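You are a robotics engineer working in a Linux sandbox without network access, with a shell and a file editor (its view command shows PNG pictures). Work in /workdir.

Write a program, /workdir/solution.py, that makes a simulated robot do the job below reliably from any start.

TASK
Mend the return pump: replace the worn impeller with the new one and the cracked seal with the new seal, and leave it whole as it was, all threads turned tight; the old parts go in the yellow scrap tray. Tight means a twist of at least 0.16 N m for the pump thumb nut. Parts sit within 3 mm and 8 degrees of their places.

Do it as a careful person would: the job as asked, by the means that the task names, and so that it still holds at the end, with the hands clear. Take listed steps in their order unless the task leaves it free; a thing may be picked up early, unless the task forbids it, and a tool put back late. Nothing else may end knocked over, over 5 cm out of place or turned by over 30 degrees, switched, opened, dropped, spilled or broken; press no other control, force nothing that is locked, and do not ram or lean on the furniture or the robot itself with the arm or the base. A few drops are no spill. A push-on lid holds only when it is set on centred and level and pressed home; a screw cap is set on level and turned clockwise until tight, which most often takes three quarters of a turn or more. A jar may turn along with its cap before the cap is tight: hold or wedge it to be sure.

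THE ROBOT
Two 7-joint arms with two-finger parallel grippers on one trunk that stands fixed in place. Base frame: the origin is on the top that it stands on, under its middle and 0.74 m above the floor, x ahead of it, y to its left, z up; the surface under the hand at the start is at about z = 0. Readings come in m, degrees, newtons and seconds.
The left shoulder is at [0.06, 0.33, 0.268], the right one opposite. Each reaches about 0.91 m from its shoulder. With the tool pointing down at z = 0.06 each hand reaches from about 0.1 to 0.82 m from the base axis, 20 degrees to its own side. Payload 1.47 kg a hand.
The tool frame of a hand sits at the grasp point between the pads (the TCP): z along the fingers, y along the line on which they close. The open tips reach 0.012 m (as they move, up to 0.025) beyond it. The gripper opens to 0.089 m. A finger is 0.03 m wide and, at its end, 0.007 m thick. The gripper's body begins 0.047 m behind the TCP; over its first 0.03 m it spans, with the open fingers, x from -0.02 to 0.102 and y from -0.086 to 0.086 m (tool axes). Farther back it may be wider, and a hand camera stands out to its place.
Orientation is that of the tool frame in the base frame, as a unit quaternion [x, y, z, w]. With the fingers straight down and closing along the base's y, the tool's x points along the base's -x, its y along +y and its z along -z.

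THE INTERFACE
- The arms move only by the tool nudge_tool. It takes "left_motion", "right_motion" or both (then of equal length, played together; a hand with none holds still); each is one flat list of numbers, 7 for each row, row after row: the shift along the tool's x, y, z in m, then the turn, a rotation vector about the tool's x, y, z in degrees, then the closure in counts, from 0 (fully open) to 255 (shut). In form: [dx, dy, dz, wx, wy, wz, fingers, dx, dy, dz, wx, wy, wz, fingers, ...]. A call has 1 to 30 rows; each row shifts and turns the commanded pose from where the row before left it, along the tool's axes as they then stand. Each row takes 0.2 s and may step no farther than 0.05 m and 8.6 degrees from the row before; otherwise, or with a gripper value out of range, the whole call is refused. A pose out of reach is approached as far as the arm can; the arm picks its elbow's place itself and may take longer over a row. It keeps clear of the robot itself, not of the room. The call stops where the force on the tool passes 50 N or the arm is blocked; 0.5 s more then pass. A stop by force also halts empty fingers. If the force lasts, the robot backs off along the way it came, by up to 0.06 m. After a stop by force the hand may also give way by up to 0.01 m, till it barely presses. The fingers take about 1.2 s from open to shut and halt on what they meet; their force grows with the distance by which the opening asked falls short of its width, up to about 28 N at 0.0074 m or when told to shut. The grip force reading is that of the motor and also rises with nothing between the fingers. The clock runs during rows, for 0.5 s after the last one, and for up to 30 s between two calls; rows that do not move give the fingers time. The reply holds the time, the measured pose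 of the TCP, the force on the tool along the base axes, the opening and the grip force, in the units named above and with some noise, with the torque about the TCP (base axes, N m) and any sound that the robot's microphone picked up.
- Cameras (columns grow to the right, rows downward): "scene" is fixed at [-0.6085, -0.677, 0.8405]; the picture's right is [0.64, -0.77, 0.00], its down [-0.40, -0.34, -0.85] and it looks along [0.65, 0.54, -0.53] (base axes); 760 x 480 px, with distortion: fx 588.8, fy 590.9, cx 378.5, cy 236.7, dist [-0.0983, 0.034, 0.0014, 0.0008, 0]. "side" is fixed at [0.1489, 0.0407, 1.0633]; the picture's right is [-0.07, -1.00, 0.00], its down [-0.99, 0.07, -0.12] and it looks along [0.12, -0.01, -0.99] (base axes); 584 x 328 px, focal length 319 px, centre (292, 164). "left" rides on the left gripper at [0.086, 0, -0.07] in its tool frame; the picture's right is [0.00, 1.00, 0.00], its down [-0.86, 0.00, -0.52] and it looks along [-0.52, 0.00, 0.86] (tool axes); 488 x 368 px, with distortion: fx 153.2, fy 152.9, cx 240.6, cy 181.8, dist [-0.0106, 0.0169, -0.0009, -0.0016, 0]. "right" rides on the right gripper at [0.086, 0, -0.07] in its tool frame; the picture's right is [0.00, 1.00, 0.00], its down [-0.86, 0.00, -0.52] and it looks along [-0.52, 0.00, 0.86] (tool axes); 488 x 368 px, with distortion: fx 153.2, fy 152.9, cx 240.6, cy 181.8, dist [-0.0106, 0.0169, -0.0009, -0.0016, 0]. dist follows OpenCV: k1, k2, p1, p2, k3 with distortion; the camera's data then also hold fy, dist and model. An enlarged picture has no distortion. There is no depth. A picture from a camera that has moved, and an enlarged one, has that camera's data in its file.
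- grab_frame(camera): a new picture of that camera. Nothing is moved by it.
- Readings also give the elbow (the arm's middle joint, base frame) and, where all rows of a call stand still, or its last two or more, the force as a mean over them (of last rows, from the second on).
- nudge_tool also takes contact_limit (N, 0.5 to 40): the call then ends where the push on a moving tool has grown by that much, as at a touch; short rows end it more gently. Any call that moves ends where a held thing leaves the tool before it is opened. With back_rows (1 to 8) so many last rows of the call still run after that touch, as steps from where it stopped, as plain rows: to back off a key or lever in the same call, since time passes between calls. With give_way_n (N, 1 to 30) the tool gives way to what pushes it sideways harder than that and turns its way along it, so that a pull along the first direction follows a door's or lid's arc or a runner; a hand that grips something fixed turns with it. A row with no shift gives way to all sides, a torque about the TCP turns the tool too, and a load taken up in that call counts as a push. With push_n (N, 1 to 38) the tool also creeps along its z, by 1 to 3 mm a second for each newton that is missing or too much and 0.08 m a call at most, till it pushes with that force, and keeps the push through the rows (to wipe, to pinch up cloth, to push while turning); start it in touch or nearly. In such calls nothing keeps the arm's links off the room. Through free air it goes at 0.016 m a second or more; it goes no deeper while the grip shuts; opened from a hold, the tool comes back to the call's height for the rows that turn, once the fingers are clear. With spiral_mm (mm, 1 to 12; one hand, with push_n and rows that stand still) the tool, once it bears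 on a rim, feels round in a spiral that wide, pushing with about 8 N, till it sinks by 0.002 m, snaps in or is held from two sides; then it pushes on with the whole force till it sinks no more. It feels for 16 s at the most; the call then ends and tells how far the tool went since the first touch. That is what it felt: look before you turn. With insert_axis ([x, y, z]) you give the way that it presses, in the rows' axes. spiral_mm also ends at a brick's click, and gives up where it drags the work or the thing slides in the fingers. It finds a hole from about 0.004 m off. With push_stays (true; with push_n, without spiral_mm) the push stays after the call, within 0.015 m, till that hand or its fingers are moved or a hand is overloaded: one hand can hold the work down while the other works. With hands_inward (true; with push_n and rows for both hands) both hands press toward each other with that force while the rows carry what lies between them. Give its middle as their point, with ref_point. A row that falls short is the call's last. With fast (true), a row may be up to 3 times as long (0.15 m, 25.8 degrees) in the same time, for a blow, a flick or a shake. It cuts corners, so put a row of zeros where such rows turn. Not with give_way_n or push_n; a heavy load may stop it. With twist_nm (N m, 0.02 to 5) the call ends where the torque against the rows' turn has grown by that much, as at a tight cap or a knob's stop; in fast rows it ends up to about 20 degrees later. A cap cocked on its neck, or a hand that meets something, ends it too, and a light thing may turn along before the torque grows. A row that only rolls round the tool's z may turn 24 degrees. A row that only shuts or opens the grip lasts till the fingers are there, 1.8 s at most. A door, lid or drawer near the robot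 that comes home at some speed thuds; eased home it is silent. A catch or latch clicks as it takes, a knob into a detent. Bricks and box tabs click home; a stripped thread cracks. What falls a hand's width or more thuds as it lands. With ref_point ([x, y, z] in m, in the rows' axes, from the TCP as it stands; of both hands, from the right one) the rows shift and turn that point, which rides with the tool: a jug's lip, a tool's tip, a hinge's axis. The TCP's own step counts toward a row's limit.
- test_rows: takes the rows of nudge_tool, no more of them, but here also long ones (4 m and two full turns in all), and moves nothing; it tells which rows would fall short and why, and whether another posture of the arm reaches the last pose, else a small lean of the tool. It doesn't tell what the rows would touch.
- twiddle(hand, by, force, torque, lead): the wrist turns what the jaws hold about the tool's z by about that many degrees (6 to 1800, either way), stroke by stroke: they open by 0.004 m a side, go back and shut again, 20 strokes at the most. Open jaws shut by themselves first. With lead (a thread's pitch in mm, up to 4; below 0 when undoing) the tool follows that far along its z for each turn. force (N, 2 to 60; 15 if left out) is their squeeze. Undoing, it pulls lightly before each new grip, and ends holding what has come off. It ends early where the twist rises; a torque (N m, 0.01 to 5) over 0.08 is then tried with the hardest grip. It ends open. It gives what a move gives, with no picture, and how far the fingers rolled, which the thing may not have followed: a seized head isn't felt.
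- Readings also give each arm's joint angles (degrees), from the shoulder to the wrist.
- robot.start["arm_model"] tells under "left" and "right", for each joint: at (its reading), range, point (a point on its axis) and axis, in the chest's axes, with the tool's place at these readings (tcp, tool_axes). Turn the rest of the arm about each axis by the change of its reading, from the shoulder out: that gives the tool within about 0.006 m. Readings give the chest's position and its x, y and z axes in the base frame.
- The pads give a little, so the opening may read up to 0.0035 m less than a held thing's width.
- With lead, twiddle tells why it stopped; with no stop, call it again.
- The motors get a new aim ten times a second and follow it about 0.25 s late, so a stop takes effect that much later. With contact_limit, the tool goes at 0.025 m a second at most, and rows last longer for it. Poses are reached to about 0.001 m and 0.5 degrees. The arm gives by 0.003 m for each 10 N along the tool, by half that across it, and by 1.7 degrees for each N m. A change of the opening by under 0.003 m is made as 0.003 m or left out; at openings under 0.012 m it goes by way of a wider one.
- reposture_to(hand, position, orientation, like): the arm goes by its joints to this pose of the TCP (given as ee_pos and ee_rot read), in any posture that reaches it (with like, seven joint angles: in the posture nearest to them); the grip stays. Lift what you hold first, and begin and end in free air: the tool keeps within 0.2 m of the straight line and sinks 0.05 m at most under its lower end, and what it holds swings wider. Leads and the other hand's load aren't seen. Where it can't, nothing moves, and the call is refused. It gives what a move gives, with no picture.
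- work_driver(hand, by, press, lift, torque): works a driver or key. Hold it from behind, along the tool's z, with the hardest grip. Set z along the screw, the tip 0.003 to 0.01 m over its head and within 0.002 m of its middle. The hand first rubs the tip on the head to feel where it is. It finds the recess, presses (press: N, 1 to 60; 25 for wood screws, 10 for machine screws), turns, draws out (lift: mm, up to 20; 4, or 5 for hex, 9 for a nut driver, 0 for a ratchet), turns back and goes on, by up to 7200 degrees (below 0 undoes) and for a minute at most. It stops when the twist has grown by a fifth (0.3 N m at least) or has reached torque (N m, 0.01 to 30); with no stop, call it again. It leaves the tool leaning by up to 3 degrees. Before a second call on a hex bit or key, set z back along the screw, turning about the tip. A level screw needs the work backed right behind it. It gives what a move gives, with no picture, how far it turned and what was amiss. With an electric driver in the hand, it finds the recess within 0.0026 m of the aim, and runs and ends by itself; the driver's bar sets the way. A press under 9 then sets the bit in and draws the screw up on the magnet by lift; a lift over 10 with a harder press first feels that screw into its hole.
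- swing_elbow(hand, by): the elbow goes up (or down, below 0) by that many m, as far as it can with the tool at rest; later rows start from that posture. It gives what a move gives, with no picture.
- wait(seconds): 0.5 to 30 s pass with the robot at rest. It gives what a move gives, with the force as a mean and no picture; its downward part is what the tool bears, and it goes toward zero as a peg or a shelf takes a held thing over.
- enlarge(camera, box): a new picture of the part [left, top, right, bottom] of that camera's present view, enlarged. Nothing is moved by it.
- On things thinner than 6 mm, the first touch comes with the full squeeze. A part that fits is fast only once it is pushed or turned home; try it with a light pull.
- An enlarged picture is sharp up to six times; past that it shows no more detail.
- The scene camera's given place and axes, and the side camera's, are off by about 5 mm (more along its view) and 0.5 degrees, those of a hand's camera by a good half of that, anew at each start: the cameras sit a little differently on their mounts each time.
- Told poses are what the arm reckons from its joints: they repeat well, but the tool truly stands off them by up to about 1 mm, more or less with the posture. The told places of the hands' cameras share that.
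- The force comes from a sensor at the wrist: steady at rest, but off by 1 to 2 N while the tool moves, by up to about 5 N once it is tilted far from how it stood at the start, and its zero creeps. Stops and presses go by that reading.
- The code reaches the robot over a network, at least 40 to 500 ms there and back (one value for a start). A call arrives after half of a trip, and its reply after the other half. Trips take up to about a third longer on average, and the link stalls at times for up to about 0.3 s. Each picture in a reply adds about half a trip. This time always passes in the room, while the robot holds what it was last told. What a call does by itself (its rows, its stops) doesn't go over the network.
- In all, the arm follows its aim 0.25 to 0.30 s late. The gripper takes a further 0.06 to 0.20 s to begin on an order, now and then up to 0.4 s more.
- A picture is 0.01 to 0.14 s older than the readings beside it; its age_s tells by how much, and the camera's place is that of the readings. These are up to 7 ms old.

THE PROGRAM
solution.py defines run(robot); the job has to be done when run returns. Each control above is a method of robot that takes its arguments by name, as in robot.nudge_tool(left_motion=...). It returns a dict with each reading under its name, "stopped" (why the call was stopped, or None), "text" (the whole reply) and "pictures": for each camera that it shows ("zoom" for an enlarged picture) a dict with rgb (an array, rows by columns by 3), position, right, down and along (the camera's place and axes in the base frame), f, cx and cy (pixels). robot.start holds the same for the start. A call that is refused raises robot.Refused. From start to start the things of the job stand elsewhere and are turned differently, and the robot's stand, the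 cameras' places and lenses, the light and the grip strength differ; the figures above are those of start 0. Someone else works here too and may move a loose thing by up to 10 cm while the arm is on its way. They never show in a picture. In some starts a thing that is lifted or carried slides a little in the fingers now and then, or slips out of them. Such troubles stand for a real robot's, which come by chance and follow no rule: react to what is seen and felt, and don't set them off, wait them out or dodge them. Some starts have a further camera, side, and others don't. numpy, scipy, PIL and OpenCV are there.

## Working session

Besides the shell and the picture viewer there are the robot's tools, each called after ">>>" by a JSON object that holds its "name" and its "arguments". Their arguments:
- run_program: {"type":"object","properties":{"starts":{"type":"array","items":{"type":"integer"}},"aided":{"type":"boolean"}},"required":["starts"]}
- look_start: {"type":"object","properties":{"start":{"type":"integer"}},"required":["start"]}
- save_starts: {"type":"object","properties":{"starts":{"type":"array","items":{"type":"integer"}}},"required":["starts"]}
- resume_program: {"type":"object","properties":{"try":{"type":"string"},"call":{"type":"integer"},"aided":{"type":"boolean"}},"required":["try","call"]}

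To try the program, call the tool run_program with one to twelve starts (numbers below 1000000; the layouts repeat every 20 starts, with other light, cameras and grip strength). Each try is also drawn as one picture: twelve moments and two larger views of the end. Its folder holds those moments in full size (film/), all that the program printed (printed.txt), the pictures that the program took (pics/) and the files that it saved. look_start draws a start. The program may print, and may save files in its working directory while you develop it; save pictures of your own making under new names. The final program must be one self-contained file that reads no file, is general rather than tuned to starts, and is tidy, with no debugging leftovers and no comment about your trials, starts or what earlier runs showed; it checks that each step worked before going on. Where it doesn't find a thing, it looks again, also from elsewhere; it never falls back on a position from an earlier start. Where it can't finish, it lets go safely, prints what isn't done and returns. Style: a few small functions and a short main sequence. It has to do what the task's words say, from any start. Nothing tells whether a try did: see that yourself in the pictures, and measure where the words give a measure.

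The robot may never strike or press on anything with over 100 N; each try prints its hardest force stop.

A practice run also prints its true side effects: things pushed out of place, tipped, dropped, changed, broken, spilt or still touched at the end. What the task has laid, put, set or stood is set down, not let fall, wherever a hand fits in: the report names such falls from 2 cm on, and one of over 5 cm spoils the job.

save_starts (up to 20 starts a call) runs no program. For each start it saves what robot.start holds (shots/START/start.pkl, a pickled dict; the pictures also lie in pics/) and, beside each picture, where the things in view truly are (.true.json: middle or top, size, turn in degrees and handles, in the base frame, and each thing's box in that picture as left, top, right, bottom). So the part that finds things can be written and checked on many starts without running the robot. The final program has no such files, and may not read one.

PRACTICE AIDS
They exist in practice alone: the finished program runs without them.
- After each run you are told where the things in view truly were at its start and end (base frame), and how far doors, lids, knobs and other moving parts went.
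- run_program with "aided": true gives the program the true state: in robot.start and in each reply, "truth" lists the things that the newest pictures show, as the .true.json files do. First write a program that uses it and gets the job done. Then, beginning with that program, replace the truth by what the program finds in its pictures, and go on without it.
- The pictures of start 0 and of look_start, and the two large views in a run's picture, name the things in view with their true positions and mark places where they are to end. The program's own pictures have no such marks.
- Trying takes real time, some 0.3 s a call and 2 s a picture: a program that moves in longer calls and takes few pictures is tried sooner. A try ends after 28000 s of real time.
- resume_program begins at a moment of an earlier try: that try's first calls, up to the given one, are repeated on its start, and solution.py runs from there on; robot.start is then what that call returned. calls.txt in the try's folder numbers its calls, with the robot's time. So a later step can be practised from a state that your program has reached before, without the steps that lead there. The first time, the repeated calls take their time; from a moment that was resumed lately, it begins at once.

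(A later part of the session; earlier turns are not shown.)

```bash
cd /workdir; wc -l src/*.py solution.py; cat src/a_base.py src/b_arm.py
```

```text
   101 src/a_base.py
   163 src/b_arm.py
   288 src/c_see.py
    79 src/c_shape.py
   228 src/d_bench.py
   129 src/e_find.py
   401 src/f_steps.py
    17 src/o_arr.py
    15 src/o_fit.py
    26 src/off.py
    50 src/t_collect.py
    56 src/t_drop.py
    41 src/t_post.py
    33 src/t_reach.py
    21 src/t_seal.py
    26 src/t_tw.py
    70 src/z_dev.py
  1459 solution.py
  3203 total
"""Mend the return pump: new impeller and seal in, old ones to the scrap tray, nuts tight."""
from collections import namedtuple
from functools import cache
from itertools import product

import cv2
import numpy as np
from scipy.ndimage import map_coordinates
from scipy.optimize import least_squares
from scipy.spatial.transform import Rotation

UP = np.array([0.0, 0.0, 1.0])

# The robot (m).
SHOULDERS = {"left": np.array([0.06, 0.33, 0.268]), "right": np.array([0.06, -0.33, 0.268])}
WRIST_LENGTH, NEAREST, FARTHEST = 0.268, 0.24, 0.715
FULL_GAP, TIP_REACH = 0.0888, 0.025
CAMERA_IN_TOOL = np.array([0.086, 0.0, -0.07])
CAMERA_AXES = np.array([[0.0, -0.857, -0.515], [1.0, 0.0, 0.0], [0.0, -0.515, 0.857]])
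ROBOT_POSTS = [((0.06, 0.33), 0.065, 0.4), ((0.06, -0.33), 0.065, 0.4), ((0.0, 0.0), 0.055, 0.13)]
TRAVEL_Z, SURVEY_Z = 0.20, 0.34

# The parts (m).
STUD_SPAN, STUD_TOP = 0.096, 0.119
NUT_TOP, NUT_HEIGHT, NUT_HOLE = 0.126, 0.017, 0.003
PITCH, THREAD, STROKE, TIGHT = 0.001, 0.006, 220, 0.22
EAR_TOP, EAR_HEIGHT, EAR_HOLE = 0.109, 0.026, 0.0035
IMPELLER_TOP, IMPELLER_HEIGHT = 0.096, 0.052
SEAL_SEAT, SEAL_RADIUS = 0.0805, 0.024
TRAY_HALF, TRAY_FLOOR, TRAY_RIM = np.array([0.08, 0.05]), 0.004, 0.03

# The search: stations of the right hand (x, y, yaw), and patches (colour, z, inner, outer, least share).
SURVEYS = [[(0.42, 0.0, -90), (0.2, 0.12, 10)], [(0.35, 0.12, -150), (0.5, -0.1, -30), (0.3, 0.05, 20)]]
SEAL_PATCH = "red", 0.02, 0.02, 0.028, 0.08
IMPELLER_PATCH = "blue", 0.04, 0, 0.018, 0.1
TRAY_PATCH = "yellow", 0.015, 0, 0.08, 0.2
CLEAR_FIT, FAIR_FIT, MOST_TRIES = 0.48, 0.36, 5


class Trouble(Exception):
    """A step did not work."""


# ---------------------------------------------------------------- geometry

def turn(axis, degrees):
    return Rotation.from_euler(axis, degrees, degrees=True).as_matrix()


def pointing_down(yaw):
    """Axes of a tool that points down; its camera looks toward the heading yaw."""
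    return turn("z", yaw) @ np.diag([-1.0, 1.0, -1.0])


def unit(v):
    return v / np.linalg.norm(v, axis=-1, keepdims=True)


def heading(v):
    return float(np.degrees(np.arctan2(v[1], v[0])))


def toward(degrees):
    return turn("z", degrees)[:, 0]


def yaw_of(axes):
    return heading(axes[:, 1]) - 90


def wrap(degrees, period=360):
    return (degrees + period / 2) % period - period / 2


def tilt_of(axes):
    return float(np.degrees(np.arccos(np.clip(axes[2, 2], -1, 1))))


def at(p, z):
    return np.array([p[0], p[1], z])


def raised(pose, by):
    return pose[0] + by * UP, pose[1]


def placed(pose, hold):
    """The tool's pose for a part in this pose that is held that way."""
    return pose[0] + pose[1] @ hold[0], pose[1] @ hold[1]


def apart(p, q):
    return float(np.hypot(p[0] - q[0], p[1] - q[1]))


def rotvec(matrix):
    return Rotation.from_matrix(matrix).as_rotvec()


def rotmat(vector):
    return Rotation.from_rotvec(vector).as_matrix()


# ---------------------------------------------------------------- one arm

class Arm:
    """One arm with its gripper and camera. A pose is a pair: the TCP and the tool's axes."""

    def __init__(self, robot, side):
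        self.robot, self.side, self.shoulder = robot, side, SHOULDERS[side]
        self.sign = 1 if side == "right" else -1
        self.reply = robot.start
        self.aim, self.gap_asked = self.pose(), FULL_GAP
        self.mount, self.studs, self.resting, self.load = np.zeros(6), None, False, None

    def read(self, name):
        return np.array(self.reply[f"{self.side}_{name}"], float)

    def pose(self):
        return self.read("ee_pos"), Rotation.from_quat(self.read("ee_rot")).as_matrix()

    def gap(self):
        return float(self.read("finger_gap"))

    def bearing(self, p):
        return heading(p - self.shoulder)

    def wrist_of(self, pose):
        """Where the wrist stands from the shoulder, and its roll: 0 with the camera outward."""
        wrist = pose[0] - WRIST_LENGTH * pose[1][:, 2] - self.shoulder
        return wrist, wrap(heading(wrist) + 180 - yaw_of(pose[1]))

    def upright(self, p, roll=0):
        return np.array(p, float), pointing_down(self.bearing(p) + 180 - roll)

    def over(self, pose, z=TRAVEL_Z, nearest=NEAREST):
        """The pose taken to height z, and shifted into reach if it has to be."""
        p, axes = at(pose[0], z), pose[1]
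        wrist = self.wrist_of((p, axes))[0]
        radius = np.hypot(*wrist[:2])
        wanted = np.clip(radius, nearest, np.sqrt((FARTHEST - 0.01) ** 2 - wrist[2] ** 2))
        return p + toward(heading(wrist)) * (wanted - radius), axes

    def strain(self, pose):
        """0 for a pose that is easy on the arm, rising to infinity at its limits."""
        wrist, roll = self.wrist_of(pose)
        excess = np.array([(0.36 - np.hypot(*wrist[:2])) / (0.36 - NEAREST),
                           (np.linalg.norm(wrist) - 0.6) / (FARTHEST - 0.6), (abs(roll) - 30) / 115])
        return np.inf if excess.max() > 1 else float(np.sum(np.maximum(excess, 0) ** 2))

    def path(self, goals, step):
        """Poses through the goals, round the arm's own base and within the wrist's range."""
        poses, roll = [], self.sign * self.read("joint angles")[6]
        for (p0, r0), (p1, r1) in zip([self.aim] + goals, goals):
            spin = wrap(yaw_of(r1) - yaw_of(r0))
            roll += wrap(self.bearing(p1) - self.bearing(p0)) - spin
            if abs(roll) > 195:
                spin, roll = spin + 360 * np.sign(roll), roll - 360 * np.sign(roll)
            tilt = rotvec(r0.T @ turn("z", -spin) @ r1)
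            least = min(0.28, apart(p0, self.shoulder), apart(p1, self.shoulder))
            line = [p + toward(self.bearing(p)) * max(0, least - apart(p, self.shoulder))
                    for p in np.linspace(p0, p1, 41)]
            length = np.r_[0, np.cumsum(np.linalg.norm(np.diff(line, axis=0), axis=1) + 1e-9)]
            count = max(length[-1] / step, (abs(spin) + np.degrees(np.linalg.norm(tilt))) / 8.3, 1)
            poses.append([(np.array([np.interp(t * length[-1], length, c) for c in np.transpose(line)]),
                           turn("z", t * spin) @ r0 @ rotmat(t * tilt))
                          for t in np.linspace(0, 1, int(np.ceil(count)) + 1)[1:]])
        return poses

    def rows(self, poses, gap=None):
        counts = np.clip(255 * (1 - (self.gap_asked if gap is None else gap) / FULL_GAP), 0, 255)
        flat = []
        for (p0, r0), (p1, r1) in zip([self.aim] + poses, poses):
            flat += [*(r0.T @ (p1 - p0)), *np.degrees(rotvec(r0.T @ r1)), counts]
        return {f"{self.side}_motion": [float(v) for v in flat]}

    def can_reach(self, goals, gap=None):
        poses = [pose for leg in self.path(goals, 0.04) for pose in leg[::-max(3, len(leg) // 4)][::-1]]
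        try:
            return "fall short" not in self.robot.test_rows(**self.rows(poses, gap))["text"]
        except self.robot.Refused:
            return False

    def follow(self, poses, **limits):
        """Go through the poses; returns why the arm stopped, or None."""
        for i in range(0, len(poses), 30):
            part = poses[i:i + 30]
            self.reply = self.robot.nudge_tool(**self.rows(part), **limits)
            if self.reply["stopped"] or "push_n" in limits:
                self.aim = self.pose()
                return self.reply["stopped"]
            self.aim = part[-1]
        if np.linalg.norm(self.read("force")) < 2.5:
            (p, r), (p_true, r_true) = self.aim, self.pose()
            share = 0.4 if np.linalg.norm(p_true - p) < 0.0015 else 1
            self.aim = p + share * (p_true - p), r @ rotmat(share * rotvec(r.T @ r_true))
        return None

    def go(self, pose, step=0.04):
        """Move through free air."""
        stopped = self.follow(self.path([pose], step)[0])
        if stopped or np.linalg.norm(self.pose()[0] - pose[0]) > 0.012:
            raise Trouble(f"the {self.side} arm did not get through: {stopped or 'it fell short'}")

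    def settle(self, pose):
        """Move through free air, to a fraction of a millimetre."""
        for _ in range(3):
            self.go(pose)
            if apart(self.pose()[0], pose[0]) < 0.0005:
                break

    def touch(self, pose, force=3, step=0.003):
        """Move toward the pose until something is felt; returns the height then left over it."""
        self.follow(self.path([pose], step)[0], contact_limit=force)
        return self.pose()[0][2] - pose[0][2]

    def rise(self, z=TRAVEL_Z):
        """Straight up out of the work, then on to the height z."""
        if self.aim[0][2] < 0.12:
            self.go(raised(self.aim, 0.05), 0.015)
        if self.aim[0][2] < z - 0.005:
            self.go(self.over(self.aim, z, 0), 0.02)

    def jump(self, pose):
        """Go by the joints to a pose high in free air, with the elbow up; returns whether it could."""
        wrist, roll = self.wrist_of(pose)
        try:
            self.reply = self.robot.reposture_to(
                hand=self.side, position=pose[0].tolist(), orientation=Rotation.from_matrix(pose[1]).as_quat().tolist(),
                like=[self.sign * heading(wrist), 0, 0, 100, 0, 80, self.sign * roll])
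        except self.robot.Refused:
            return False
        self.aim, self.resting = self.pose(), False
        return not self.reply["stopped"]

    def rest(self):
        """Stand the arm up, out of the other one's way."""
        if not self.resting:
            self.rise(SURVEY_Z - 0.04)
            p, axes = self.upright(at(self.shoulder + 0.48 * toward(25 * self.sign), 0.85))
            self.resting = self.jump((p, axes @ turn("y", 70)))

    def fingers(self, gap):
        self.gap_asked = gap
        self.follow([self.aim])
        return self.gap()

    def twiddle(self, degrees, **limits):
        """Turn a nut along its thread with the hardest grip; returns what the robot tells of it."""
        self.reply = self.robot.twiddle(hand=self.side, by=degrees, force=60, lead=float(np.sign(degrees)), **limits)
        self.aim, self.gap_asked = self.pose(), 0 if self.read("grasp_force") > 5 else self.gap()
        return self.reply["text"]

    def look(self, p=None, radius=None):
        """A picture of the surroundings of p, or of all that the camera sees."""
        box = np.array([0, 0, 488, 368])
        if p is not None:
            tcp, axes = self.pose()
            x, y, z = CAMERA_AXES.T @ (axes.T @ (p - tcp) - CAMERA_IN_TOOL)
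            half = np.minimum(153 * radius / max(z, 0.01) * np.array([4 / 3, 1]), [244, 184])
            middle = np.clip(np.array([241, 182]) + 153 * np.array([x, y]) / z, half, box[2:] - half)
            box = np.r_[middle - half, middle + half]
        reply = self.robot.enlarge(camera=self.side, box=[int(v) for v in box])
        return View(reply["pictures"]["zoom"], self.mount)
```

```bash
cd /workdir; cat src/f_steps.py src/z_dev.py
```

```text
# ---------------------------------------------------------------- handling

def holds(arm, hold):
    return arm.gap() > 0.002 and abs(arm.gap() - hold.width) < 0.0065


def check_hold(arm, part, hold):
    if not holds(arm, hold):
        part.lost = True
        raise Trouble(f"the {part.name} is not in the fingers")


def reach_down(arm, part, pose):
    """Bring the open fingers down round a part; at a flat ring, down to what it lies on."""
    part.tried.append(pose)
    arm.settle(raised(pose, 0.018))
    extra = 0.003 * (part.shape is SEAL)
    if arm.touch(raised(pose, -extra), 4) > 0.003 + extra:
        part.lost = not part.seated
        raise Trouble(f"something is in the way of the fingers at the {part.name}")


def reach_for(arm, part, hold, pose):
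    arm.fingers(hold.opening)
    arm.go(arm.over(pose))
    arm.go(raised(pose, 0.045), 0.03)
    if arm.touch(raised(pose, 0.02), 4, 0.005) > 0.003:
        part.lost = not part.seated
        raise Trouble(f"something is in the way over the {part.name}")
    reach_down(arm, part, pose)


def grip(arm, part, hold, gap=0):
    arm.fingers(gap)
    check_hold(arm, part, hold)


def lift(arm, part, hold):
    part.lost = True
    arm.go(raised(arm.aim, 0.012), 0.004)
    check_hold(arm, part, hold)
    arm.load, part.pose, part.seated, part.tried = (part, hold), None, False, []
    arm.go(raised(arm.aim, 0.035), 0.012)
    arm.rise()
    check_hold(arm, part, hold)


def pick_up(arm, part, hold, pose):
    reach_for(arm, part, hold, pose)
    grip(arm, part, hold)
    lift(arm, part, hold)


def carry(arm, pose, height):
    """Bring the hand with its load to this height over a pose."""
    arm.go(arm.over(pose), 0.025)
    arm.go(raised(pose, height), 0.02)
    check_hold(arm, *arm.load)


def release(arm, target):
    """Open the fingers on a part that should now have this pose."""
    (part, hold), arm.load = arm.load, None
    part.pose, part.lost = target, True
    arm.fingers(hold.opening)


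def withdraw(arm):
    arm.go(raised(arm.aim, 0.02), 0.01)
    arm.rise()


def set_down(arm, target):
    """Lower the load until it rests in this pose, and let go."""
    pose = placed(target, arm.load[1])
    carry(arm, pose, 0.025)
    left = arm.touch(raised(pose, -0.01)) - 0.01
    note("set down", round(left, 4))  #D
    if not -0.008 < left < 0.015:
        raise Trouble(f"there is no bare place for the {arm.load[0].name}")
    release(arm, target)
    withdraw(arm)


def stand_up(bench, part):
    """See to it that a loose part stands upright at a known place, and neither on the pump nor in the tray."""
    for _ in range(6):
        if part.lost:
            locate(bench, part)
        if part.stands() and part.middle()[2] - part.shape.depth(part.pose[1]) < 0.03 and not bench.in_tray(part):
            return
        spots = bench.free_spots(part, 3)
        arm, hold, source, target = bench.plan(part, list(part.any_holds()), [part.pose],
                                               lambda hold: bench.parking(part, part.rightings(hold), spots))
        pick_up(arm, part, hold, placed(source, hold))
        set_down(arm, target)
    raise Trouble(f"the {part.name} does not stand up")


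def take_loose(bench, part, targets):
    """Pick a part up from the table so that it can go on to one of the targets; returns arm, hold and target."""
    for _ in range(4):
        stand_up(bench, part)
        arm, hold, source, target = bench.plan(part, part.holds, part.alike(part.pose), lambda _: targets)
        spin = part.pose[1].T @ source[1]
        arm.fingers(hold.opening)
        arm.go(arm.over(placed(source, hold)))
        if sight(bench, arm, part) < 0.015:
            arm.go(raised(placed((part.pose[0], part.pose[1] @ spin), hold), 0.05))
            if sight(bench, arm, part) < 0.01:
                reach_down(arm, part, placed((part.pose[0], part.pose[1] @ spin), hold))
                grip(arm, part, hold)
                lift(arm, part, hold)
                return arm, hold, target
    raise Trouble(f"the {part.name} does not stay in one place")


def held_offset(arm):
    """How far the load is seen to sit off the place that its hold gives it, or None."""
    (tcp, axes), (part, hold) = arm.pose(), arm.load
    expected = tcp - axes @ hold.axes.T @ hold.tcp
    seen = part.see(arm.look(expected, part.shape.radius + 0.012), expected, 0.012)
    note("held", part.name, None if seen is None else ((seen.reshape(-1, 3).mean(axis=0) - expected) * 1000).round(1))  #D
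    return None if seen is None else seen - expected


def feel_home(arm, pose, force):
    """Lower the load into its seat, feeling round for that if it bears on the rim."""
    left = arm.touch(raised(pose, -0.004)) - 0.004
    note("home", arm.load[0].name, round(left, 4))  #D
    if left > 0.0025:
        arm.follow([arm.aim] * 3, push_n=force, spiral_mm=5, insert_axis=(arm.aim[1].T @ -UP).tolist())
        left = arm.touch(raised((at(arm.aim[0], pose[0][2]), pose[1]), -0.004)) - 0.004
        note("home after spiral", round(left, 4))  #D
    check_hold(arm, *arm.load)
    if left > 0.0025:
        raise Trouble(f"the {arm.load[0].name} does not go home")


def get_rid_of_load(bench, arm):
    """Put a held part by on the table, or failing that on whatever is under it."""
    part, hold = arm.load
    try:
        check_hold(arm, part, hold)
        arm.rise()
        spots = bench.parking(part, [np.eye(3), arm.aim[1] @ hold.axes.T], bench.free_spots(part, 3))
        for _, spot in bench.ranked(arm, part, hold, spots, True):
            if arm.can_reach([arm.over(placed(spot, hold)), placed(spot, hold)]):
                return set_down(arm, spot)
    except Trouble as trouble:
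        print("Trouble:", trouble)
    if holds(arm, hold):
        arm.touch((at(arm.aim[0], TIP_REACH), arm.aim[1]), 4, 0.005)
    return release(arm, part.shape.lying(at(arm.aim[0], 0), np.eye(3)))


def back_off(bench):
    """After a mishap: set down what is still held, open the fingers and come up clear of the work."""
    for arm in bench.arms:
        if arm.load:
            get_rid_of_load(bench, arm)
        if not arm.resting:
            arm.fingers(arm.gap() + 0.007 * (arm.gap_asked < 0.008))
            arm.rise()


# ---------------------------------------------------------------- threads

def roll(arm, degrees, **limits):
    """Turn the hand about its fingers; returns why it stopped, or None."""
    p, axes = arm.aim
    return arm.follow([(p, axes @ turn("z", a)) for a in np.linspace(0, degrees, 11)[1:]], **limits)


def next_stroke(arm, hold, pose, turned):
    """Let go of a nut and turn back to the pose, following the nut along its thread."""
    arm.fingers(hold.opening)
    back = np.sign(turned) * ((np.sign(turned) * (yaw_of(arm.aim[1]) - yaw_of(pose[1])) - 45) % 360 - 315)
    roll(arm, back)
    arm.settle(raised(pose, -np.clip(turned / 360 * PITCH, -THREAD, THREAD)))


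def run_nut_up(arm, nut, hold, pose):
    """Undo a nut stroke by stroke, until it follows a light pull."""
    for turned in -STROKE * np.arange(1, 16):
        grip(arm, nut, hold)
        roll(arm, -STROKE)
        if turned < -THREAD / PITCH * 360 and arm.touch(raised(arm.aim, 0.008), 6) > -0.002:
            return
        next_stroke(arm, hold, pose, turned)
    raise Trouble("a thumb nut does not come off")


def run_nut_down(arm, nut, hold, pose):
    """Run a nut most of the way down in quick strokes, then tighten it with a feel for the twist."""
    quick = True
    for turned in STROKE * np.arange(1, 18):
        grip(arm, nut, hold)
        if quick:
            quick = not roll(arm, STROKE, twist_nm=TIGHT / 2) and turned + STROKE < 1800
        elif "torque asked" in arm.twiddle(STROKE, torque=TIGHT):
            return arm.fingers(hold.opening)
        next_stroke(arm, hold, pose, turned)
    raise Trouble("a thumb nut does not come tight")


# ---------------------------------------------------------------- taking apart

def remove_nut(bench, nut):
    if nut.lost:
        locate(bench, nut)
    if nut.seated:
        arm, hold, _, spot = bench.plan(nut, nut.holds, nut.alike(bench.seat(nut)), lambda _: bench.parking(nut))
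        pose = arm.upright(bench.seat(nut)[0] + hold.tcp, STROKE / 2)
        reach_for(arm, nut, hold, pose)
        run_nut_up(arm, nut, hold, pose)
        lift(arm, nut, hold)
        set_down(arm, spot)
        sight(bench, arm, nut)
    stand_up(bench, nut)


def remove_cover(bench, cover):
    if cover.lost:
        locate(bench, cover)
    if cover.seated:
        arm, hold, _, spot = bench.plan(cover, cover.holds, [bench.seat(cover)], lambda _: bench.parking(cover))
        pick_up(arm, cover, hold, placed(bench.seat(cover), hold))
        set_down(arm, spot)
        sight(bench, arm, cover)
    stand_up(bench, cover)


def seat_poses(bench, part):
    """The poses that a part may have in the pump; for a seal, those that leave the fingers clear of the studs."""
    origin, axes = bench.seat(part)
    if part.shape is SEAL:
        return [(origin, axes @ turn("z", side + spin)) for side in (90, -90) for spin in (0, 15, -15, 30, -30)]
    return part.alike((origin, axes))


def tray_poses(bench, part, hold):
    """Poses for an old part at its end of the tray, with the fingers inside the walls."""
    spot = at(bench.tray, TRAY_FLOOR) + bench.tray_along * (-0.038 if part.shape is SEAL else 0.035)
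    leans = [np.eye(3)] + [rotmat(np.radians(lean) * toward(way)) for lean in (12, 24) for way in range(0, 360, 90)]
    fingers = hold.tcp + outline(hold.opening)[:FINGER_POINTS] @ hold.axes.T
    return [(origin, axes) for origin, axes in bench.parking(part, [lean @ part.pose[1] for lean in leans], [spot])
            if all(p[2] > TRAY_RIM + 0.004 or bench.over_tray(p) for p in origin + fingers @ axes.T)]


def pull_seal(arm, seal, hold, seat):
    """The spigot leaves the fingers little of the ring's wall: lay it beside its seat and take it deeper."""
    reach_for(arm, seal, hold, placed(seat, hold))
    grip(arm, seal, hold, 0.007)
    seal.lost, aside = True, placed((seat[0] + 0.012 * seat[1][:, 0], seat[1]), hold)
    arm.go(raised(arm.aim, 0.007), 0.004)
    arm.go(raised(aside, 0.008), 0.006)
    arm.touch(aside)
    arm.fingers(hold.opening)
    arm.touch(raised(aside, -0.005))
    grip(arm, seal, hold)
    lift(arm, seal, hold)


def scrap(bench, part):
    for _ in range(4):
        look_at_tray(bench)
        if part.lost:
            locate(bench, part)
        if bench.in_tray(part):
            return
        holds, sources = (part.holds, seat_poses(bench, part)) if part.seated else (list(part.any_holds()), [part.pose])
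        arm, hold, source, target = bench.plan(part, holds, sources, lambda hold: tray_poses(bench, part, hold))
        if part.seated and part.shape is SEAL:
            pull_seal(arm, part, hold, (bench.seat(part)[0], source[1]))
        else:
            origin = bench.seat(part)[0] + 0.0015 * UP if part.seated else source[0]
            pick_up(arm, part, hold, placed((origin, source[1]), hold))
        set_down(arm, target)
    raise Trouble(f"the {part.name} does not stay in the tray")


# ---------------------------------------------------------------- putting together

def check_seated(bench, arm, part, slack):
    part.pose = bench.seat(part)
    if sight(bench, arm, part, [0.008]) > slack:
        part.lost = True
        raise Trouble(f"the {part.name} is not down in its place")
    part.seated = True


def fit_seal(bench, seal):
    arm, hold, target = take_loose(bench, seal, seat_poses(bench, seal))
    seat = bench.seat(seal)[0]
    pose = placed((seat, target[1] @ turn("y", -3)), hold)
    carry(arm, pose, 0.02)
    offset = held_offset(arm)
    if offset is not None:
        pose = pose[0] - at(offset, 0), pose[1]
    arm.settle(raised(pose, 0.009))
    left = arm.touch(raised(pose, -0.004))
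    note("seal touch", round(left - 0.004, 4))  #D
    release(arm, bench.seat(seal))
    arm.go(raised(arm.aim, 0.025), 0.01)
    arm.fingers(2 * SEAL_RADIUS - 0.007)
    press = seat + (0.0025 + TIP_REACH) * UP, pointing_down(yaw_of(pose[1]))
    arm.settle(raised(press, 0.012))
    left = arm.touch(raised(press, -0.008), 10, 0.002) - 0.008
    note("seal press", round(left, 4))  #D
    arm.go(raised(press, 0.06))
    if left > 0.0015:
        raise Trouble("the new seal does not go home")
    check_seated(bench, arm, seal, 0.002)


def fit_impeller(bench, impeller):
    arm, hold, target = take_loose(bench, impeller, seat_poses(bench, impeller))
    pose = placed((bench.seat(impeller)[0], target[1]), hold)
    carry(arm, pose, 0.055)
    held_offset(arm)  #D
    arm.settle(raised(pose, 0.045))
    feel_home(arm, pose, 10)
    release(arm, bench.seat(impeller))
    withdraw(arm)
    check_seated(bench, arm, impeller, 0.002)


def fit_cover(bench, cover):
    arm, hold, _ = take_loose(bench, cover, [bench.seat(cover)])
    pose = placed(bench.seat(cover), hold)
    carry(arm, pose, 0.05)
    ears = held_offset(arm)
    if ears is not None:
        twist = wrap(heading(ears[1] - ears[0]) - heading((arm.pose()[1] @ hold.axes.T)[:, 0]), 180)
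        pose = pose[0] - at(ears.mean(axis=0), 0), turn("z", -twist) @ pose[1]
        note("twist", round(twist, 1))  #D
    arm.settle(raised(pose, 0.042))
    feel_home(arm, pose, 10)
    release(arm, bench.seat(cover))
    cover.seated, cover.lost = True, False
    withdraw(arm)


def fit_nut(bench, nut):
    remove_nut(bench, nut)
    arm, hold, _ = take_loose(bench, nut, seat_poses(bench, nut))
    pose = arm.upright(bench.seat(nut)[0] + hold.tcp + THREAD * UP, -STROKE / 2)
    carry(arm, pose, 0.02)
    held_offset(arm)  #D
    arm.settle(raised(pose, 0.01))
    feel_home(arm, pose, 8)
    arm.load, nut.pose, nut.seated, nut.lost = None, bench.seat(nut), True, False
    run_nut_down(arm, nut, hold, pose)
    withdraw(arm)
    check_seated(bench, arm, nut, 0.0013)


# ---------------------------------------------------------------- the job

def steps(bench):
    first, second = bench.nuts
    return [("find the pump and the spares", lambda bench, _: get_ready(bench), None),
            ("undo the first nut", remove_nut, first),
            ("undo the second nut", remove_nut, second),
            ("take the cover off", remove_cover, bench.cover),
            ("scrap the worn impeller", scrap, bench.old_impeller),
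            ("scrap the cracked seal", scrap, bench.old_seal),
            ("fit the new seal", fit_seal, bench.new_seal),
            ("fit the new impeller", fit_impeller, bench.new_impeller),
            ("fit the cover", fit_cover, bench.cover),
            ("tighten the first nut", fit_nut, first),
            ("tighten the second nut", fit_nut, second)]


def attempt(action, *args):
    """Whether the action went through."""
    try:
        action(*args)
    except Trouble as trouble:
        print("Trouble:", trouble)
        note("TROUBLE", trouble)  #D
        return False
    return True


def run(robot):
    bench = Bench(robot)
    todo, tries = steps(bench), 0
    todo = checkpoint(robot, bench, todo)  #D
    while todo and tries < MOST_TRIES:
        if attempt(todo[0][1], bench, todo[0][2]):
            todo, tries = todo[1:], 0
        else:
            tries += 1
            attempt(back_off, bench)
        checkpoint(robot, bench, todo)  #D
    attempt(bench.rest)
    print("Not done: " + ", ".join(step[0] for step in todo) if todo else "The pump is mended.")


# ---- development wrapper
import time as _time, traceback as _tb
np.set_printoptions(suppress=True, linewidth=200)
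_log = open("log.txt", "w") if __name__ != "offline" else None
def note(*a): print("#", *a, file=_log, flush=True)
class _Spy:
    def __init__(s, robot):
        s.r, s.start, s.Refused, s.n, s.T = robot, robot.start, robot.Refused, 0, {}
        s.last = {}; s.truth(robot.start)
    def truth(s, o):
        for t in o.get("truth") or []:
            if t["name"] in ("pump leaflet",): continue
            s.last[t["name"]] = t
            c = t.get("centre", t.get("top")); key = (tuple(c), t.get("tilt"))
            old = s.T.setdefault(t["name"], [])
            if key not in old:
                old.append(key); del old[:-3 if "nut" in t["name"] else -1]
                print("   T", t["name"], c, t.get("yaw"), t.get("tilt"), file=_log)
    def __getattr__(s, name):
        f = getattr(s.r, name)
        def call(**k):
            s.n += 1
            args = {a: (len(v) // 7 if "motion" in a else np.round(v, 3).tolist() if isinstance(v, list) else v) for a, v in k.items() if a not in ("orientation", "like", "box")}
            try: o = f(**k)
            except s.Refused as e:
                print(s.n, name, args, "REFUSED", str(e)[:200], file=_log, flush=True); raise
            h = k.get("hand") or k.get("camera") or ("left" if "left_motion" in k else "right")
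            extra = [l for l in o["text"].split("\n") if not l.startswith(("left", "right", "chest", "clock"))]
            if name == "test_rows":
                print(s.n, "test", h, o["text"][:160].replace("\n", " ") if "fall short" in o["text"] else "ok", file=_log, flush=True)
            elif name in ("enlarge", "grab_frame"): print(s.n, "pic", h, file=_log, flush=True)
            else:
                for a in ("left_motion", "right_motion", "hand", "position"): args.pop(a, None)
                print(s.n, name[:3], h[0], "t", o["clock"], o[h + "_ee_pos"], "F", o[h + "_force"], "gap", o[h + "_finger_gap"], o[h + "_grasp_force"], "q", [round(q) for q in o[h + "_joint angles"]], args or "", [e[:150] for e in extra] or "", file=_log, flush=True)
            s.truth(o)
            return o
        return call
import pickle as _pk, zlib as _zl, base64 as _b64
_RESUME = globals().get("_RESUME")
def _copy(o, d):
    for k, v in d.items(): setattr(o, k, v)
def checkpoint(robot, bench, todo):
    global _RESUME
    if _RESUME:
        d = _pk.loads(_zl.decompress(_b64.b64decode(_RESUME))); _RESUME = None
        todo = todo[[t[0] for t in todo].index(d["name"]):]
        for o, e in zip(bench.arms + bench.parts, d["objects"]): _copy(o, e)
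        _copy(bench, d["bench"]); views = []
        for png, e in d["views"]:
            v = View(dict(e, rgb=cv2.imdecode(png, 1)), bench.arms[e["arm"]].mount); views.append(v)
        bench.survey = Survey(views, d["stations"]); robot.n = d["n"]
    if not todo: return todo
    note("STEP", todo[0][0], "after call", robot.n)
    if bench.survey is not None:
        plain = lambda o, *no: {k: v for k, v in vars(o).items() if k not in no}
        d = dict(name=todo[0][0], n=robot.n, objects=[plain(a, "robot", "reply", "load") for a in bench.arms] + [{k: v for k, v in vars(p).items() if k in ("pose", "seated", "lost", "tried")} for p in bench.parts],
                 bench={k: v for k, v in vars(bench).items() if k not in ("arms", "parts", "nuts", "survey", "robot") and not isinstance(v, (Part, Arm))}, stations=bench.survey.stations,
                 views=[(cv2.imencode(".jpg", v.rgb.astype(np.uint8), [1, 95])[1], dict(f=v.f, cx=v.centre[0], cy=v.centre[1], position=v.place, right=v.axes[:, 0], down=v.axes[:, 1], along=v.axes[:, 2], arm=int(v.mount is bench.arms[1].mount))) for v in bench.survey.views])
        open("state_%d.txt" % robot.n, "w").write(_b64.b64encode(_zl.compress(_pk.dumps(d))).decode())
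    return todo
_run = run
def run(robot):
    t = _time.time()
    try: _run(_Spy(robot))
    except Exception:
        note("EXC", _tb.format_exc())
        print(_tb.format_exc().strip().split("\n")[-1])
    note("wall", round(_time.time() - t))
```

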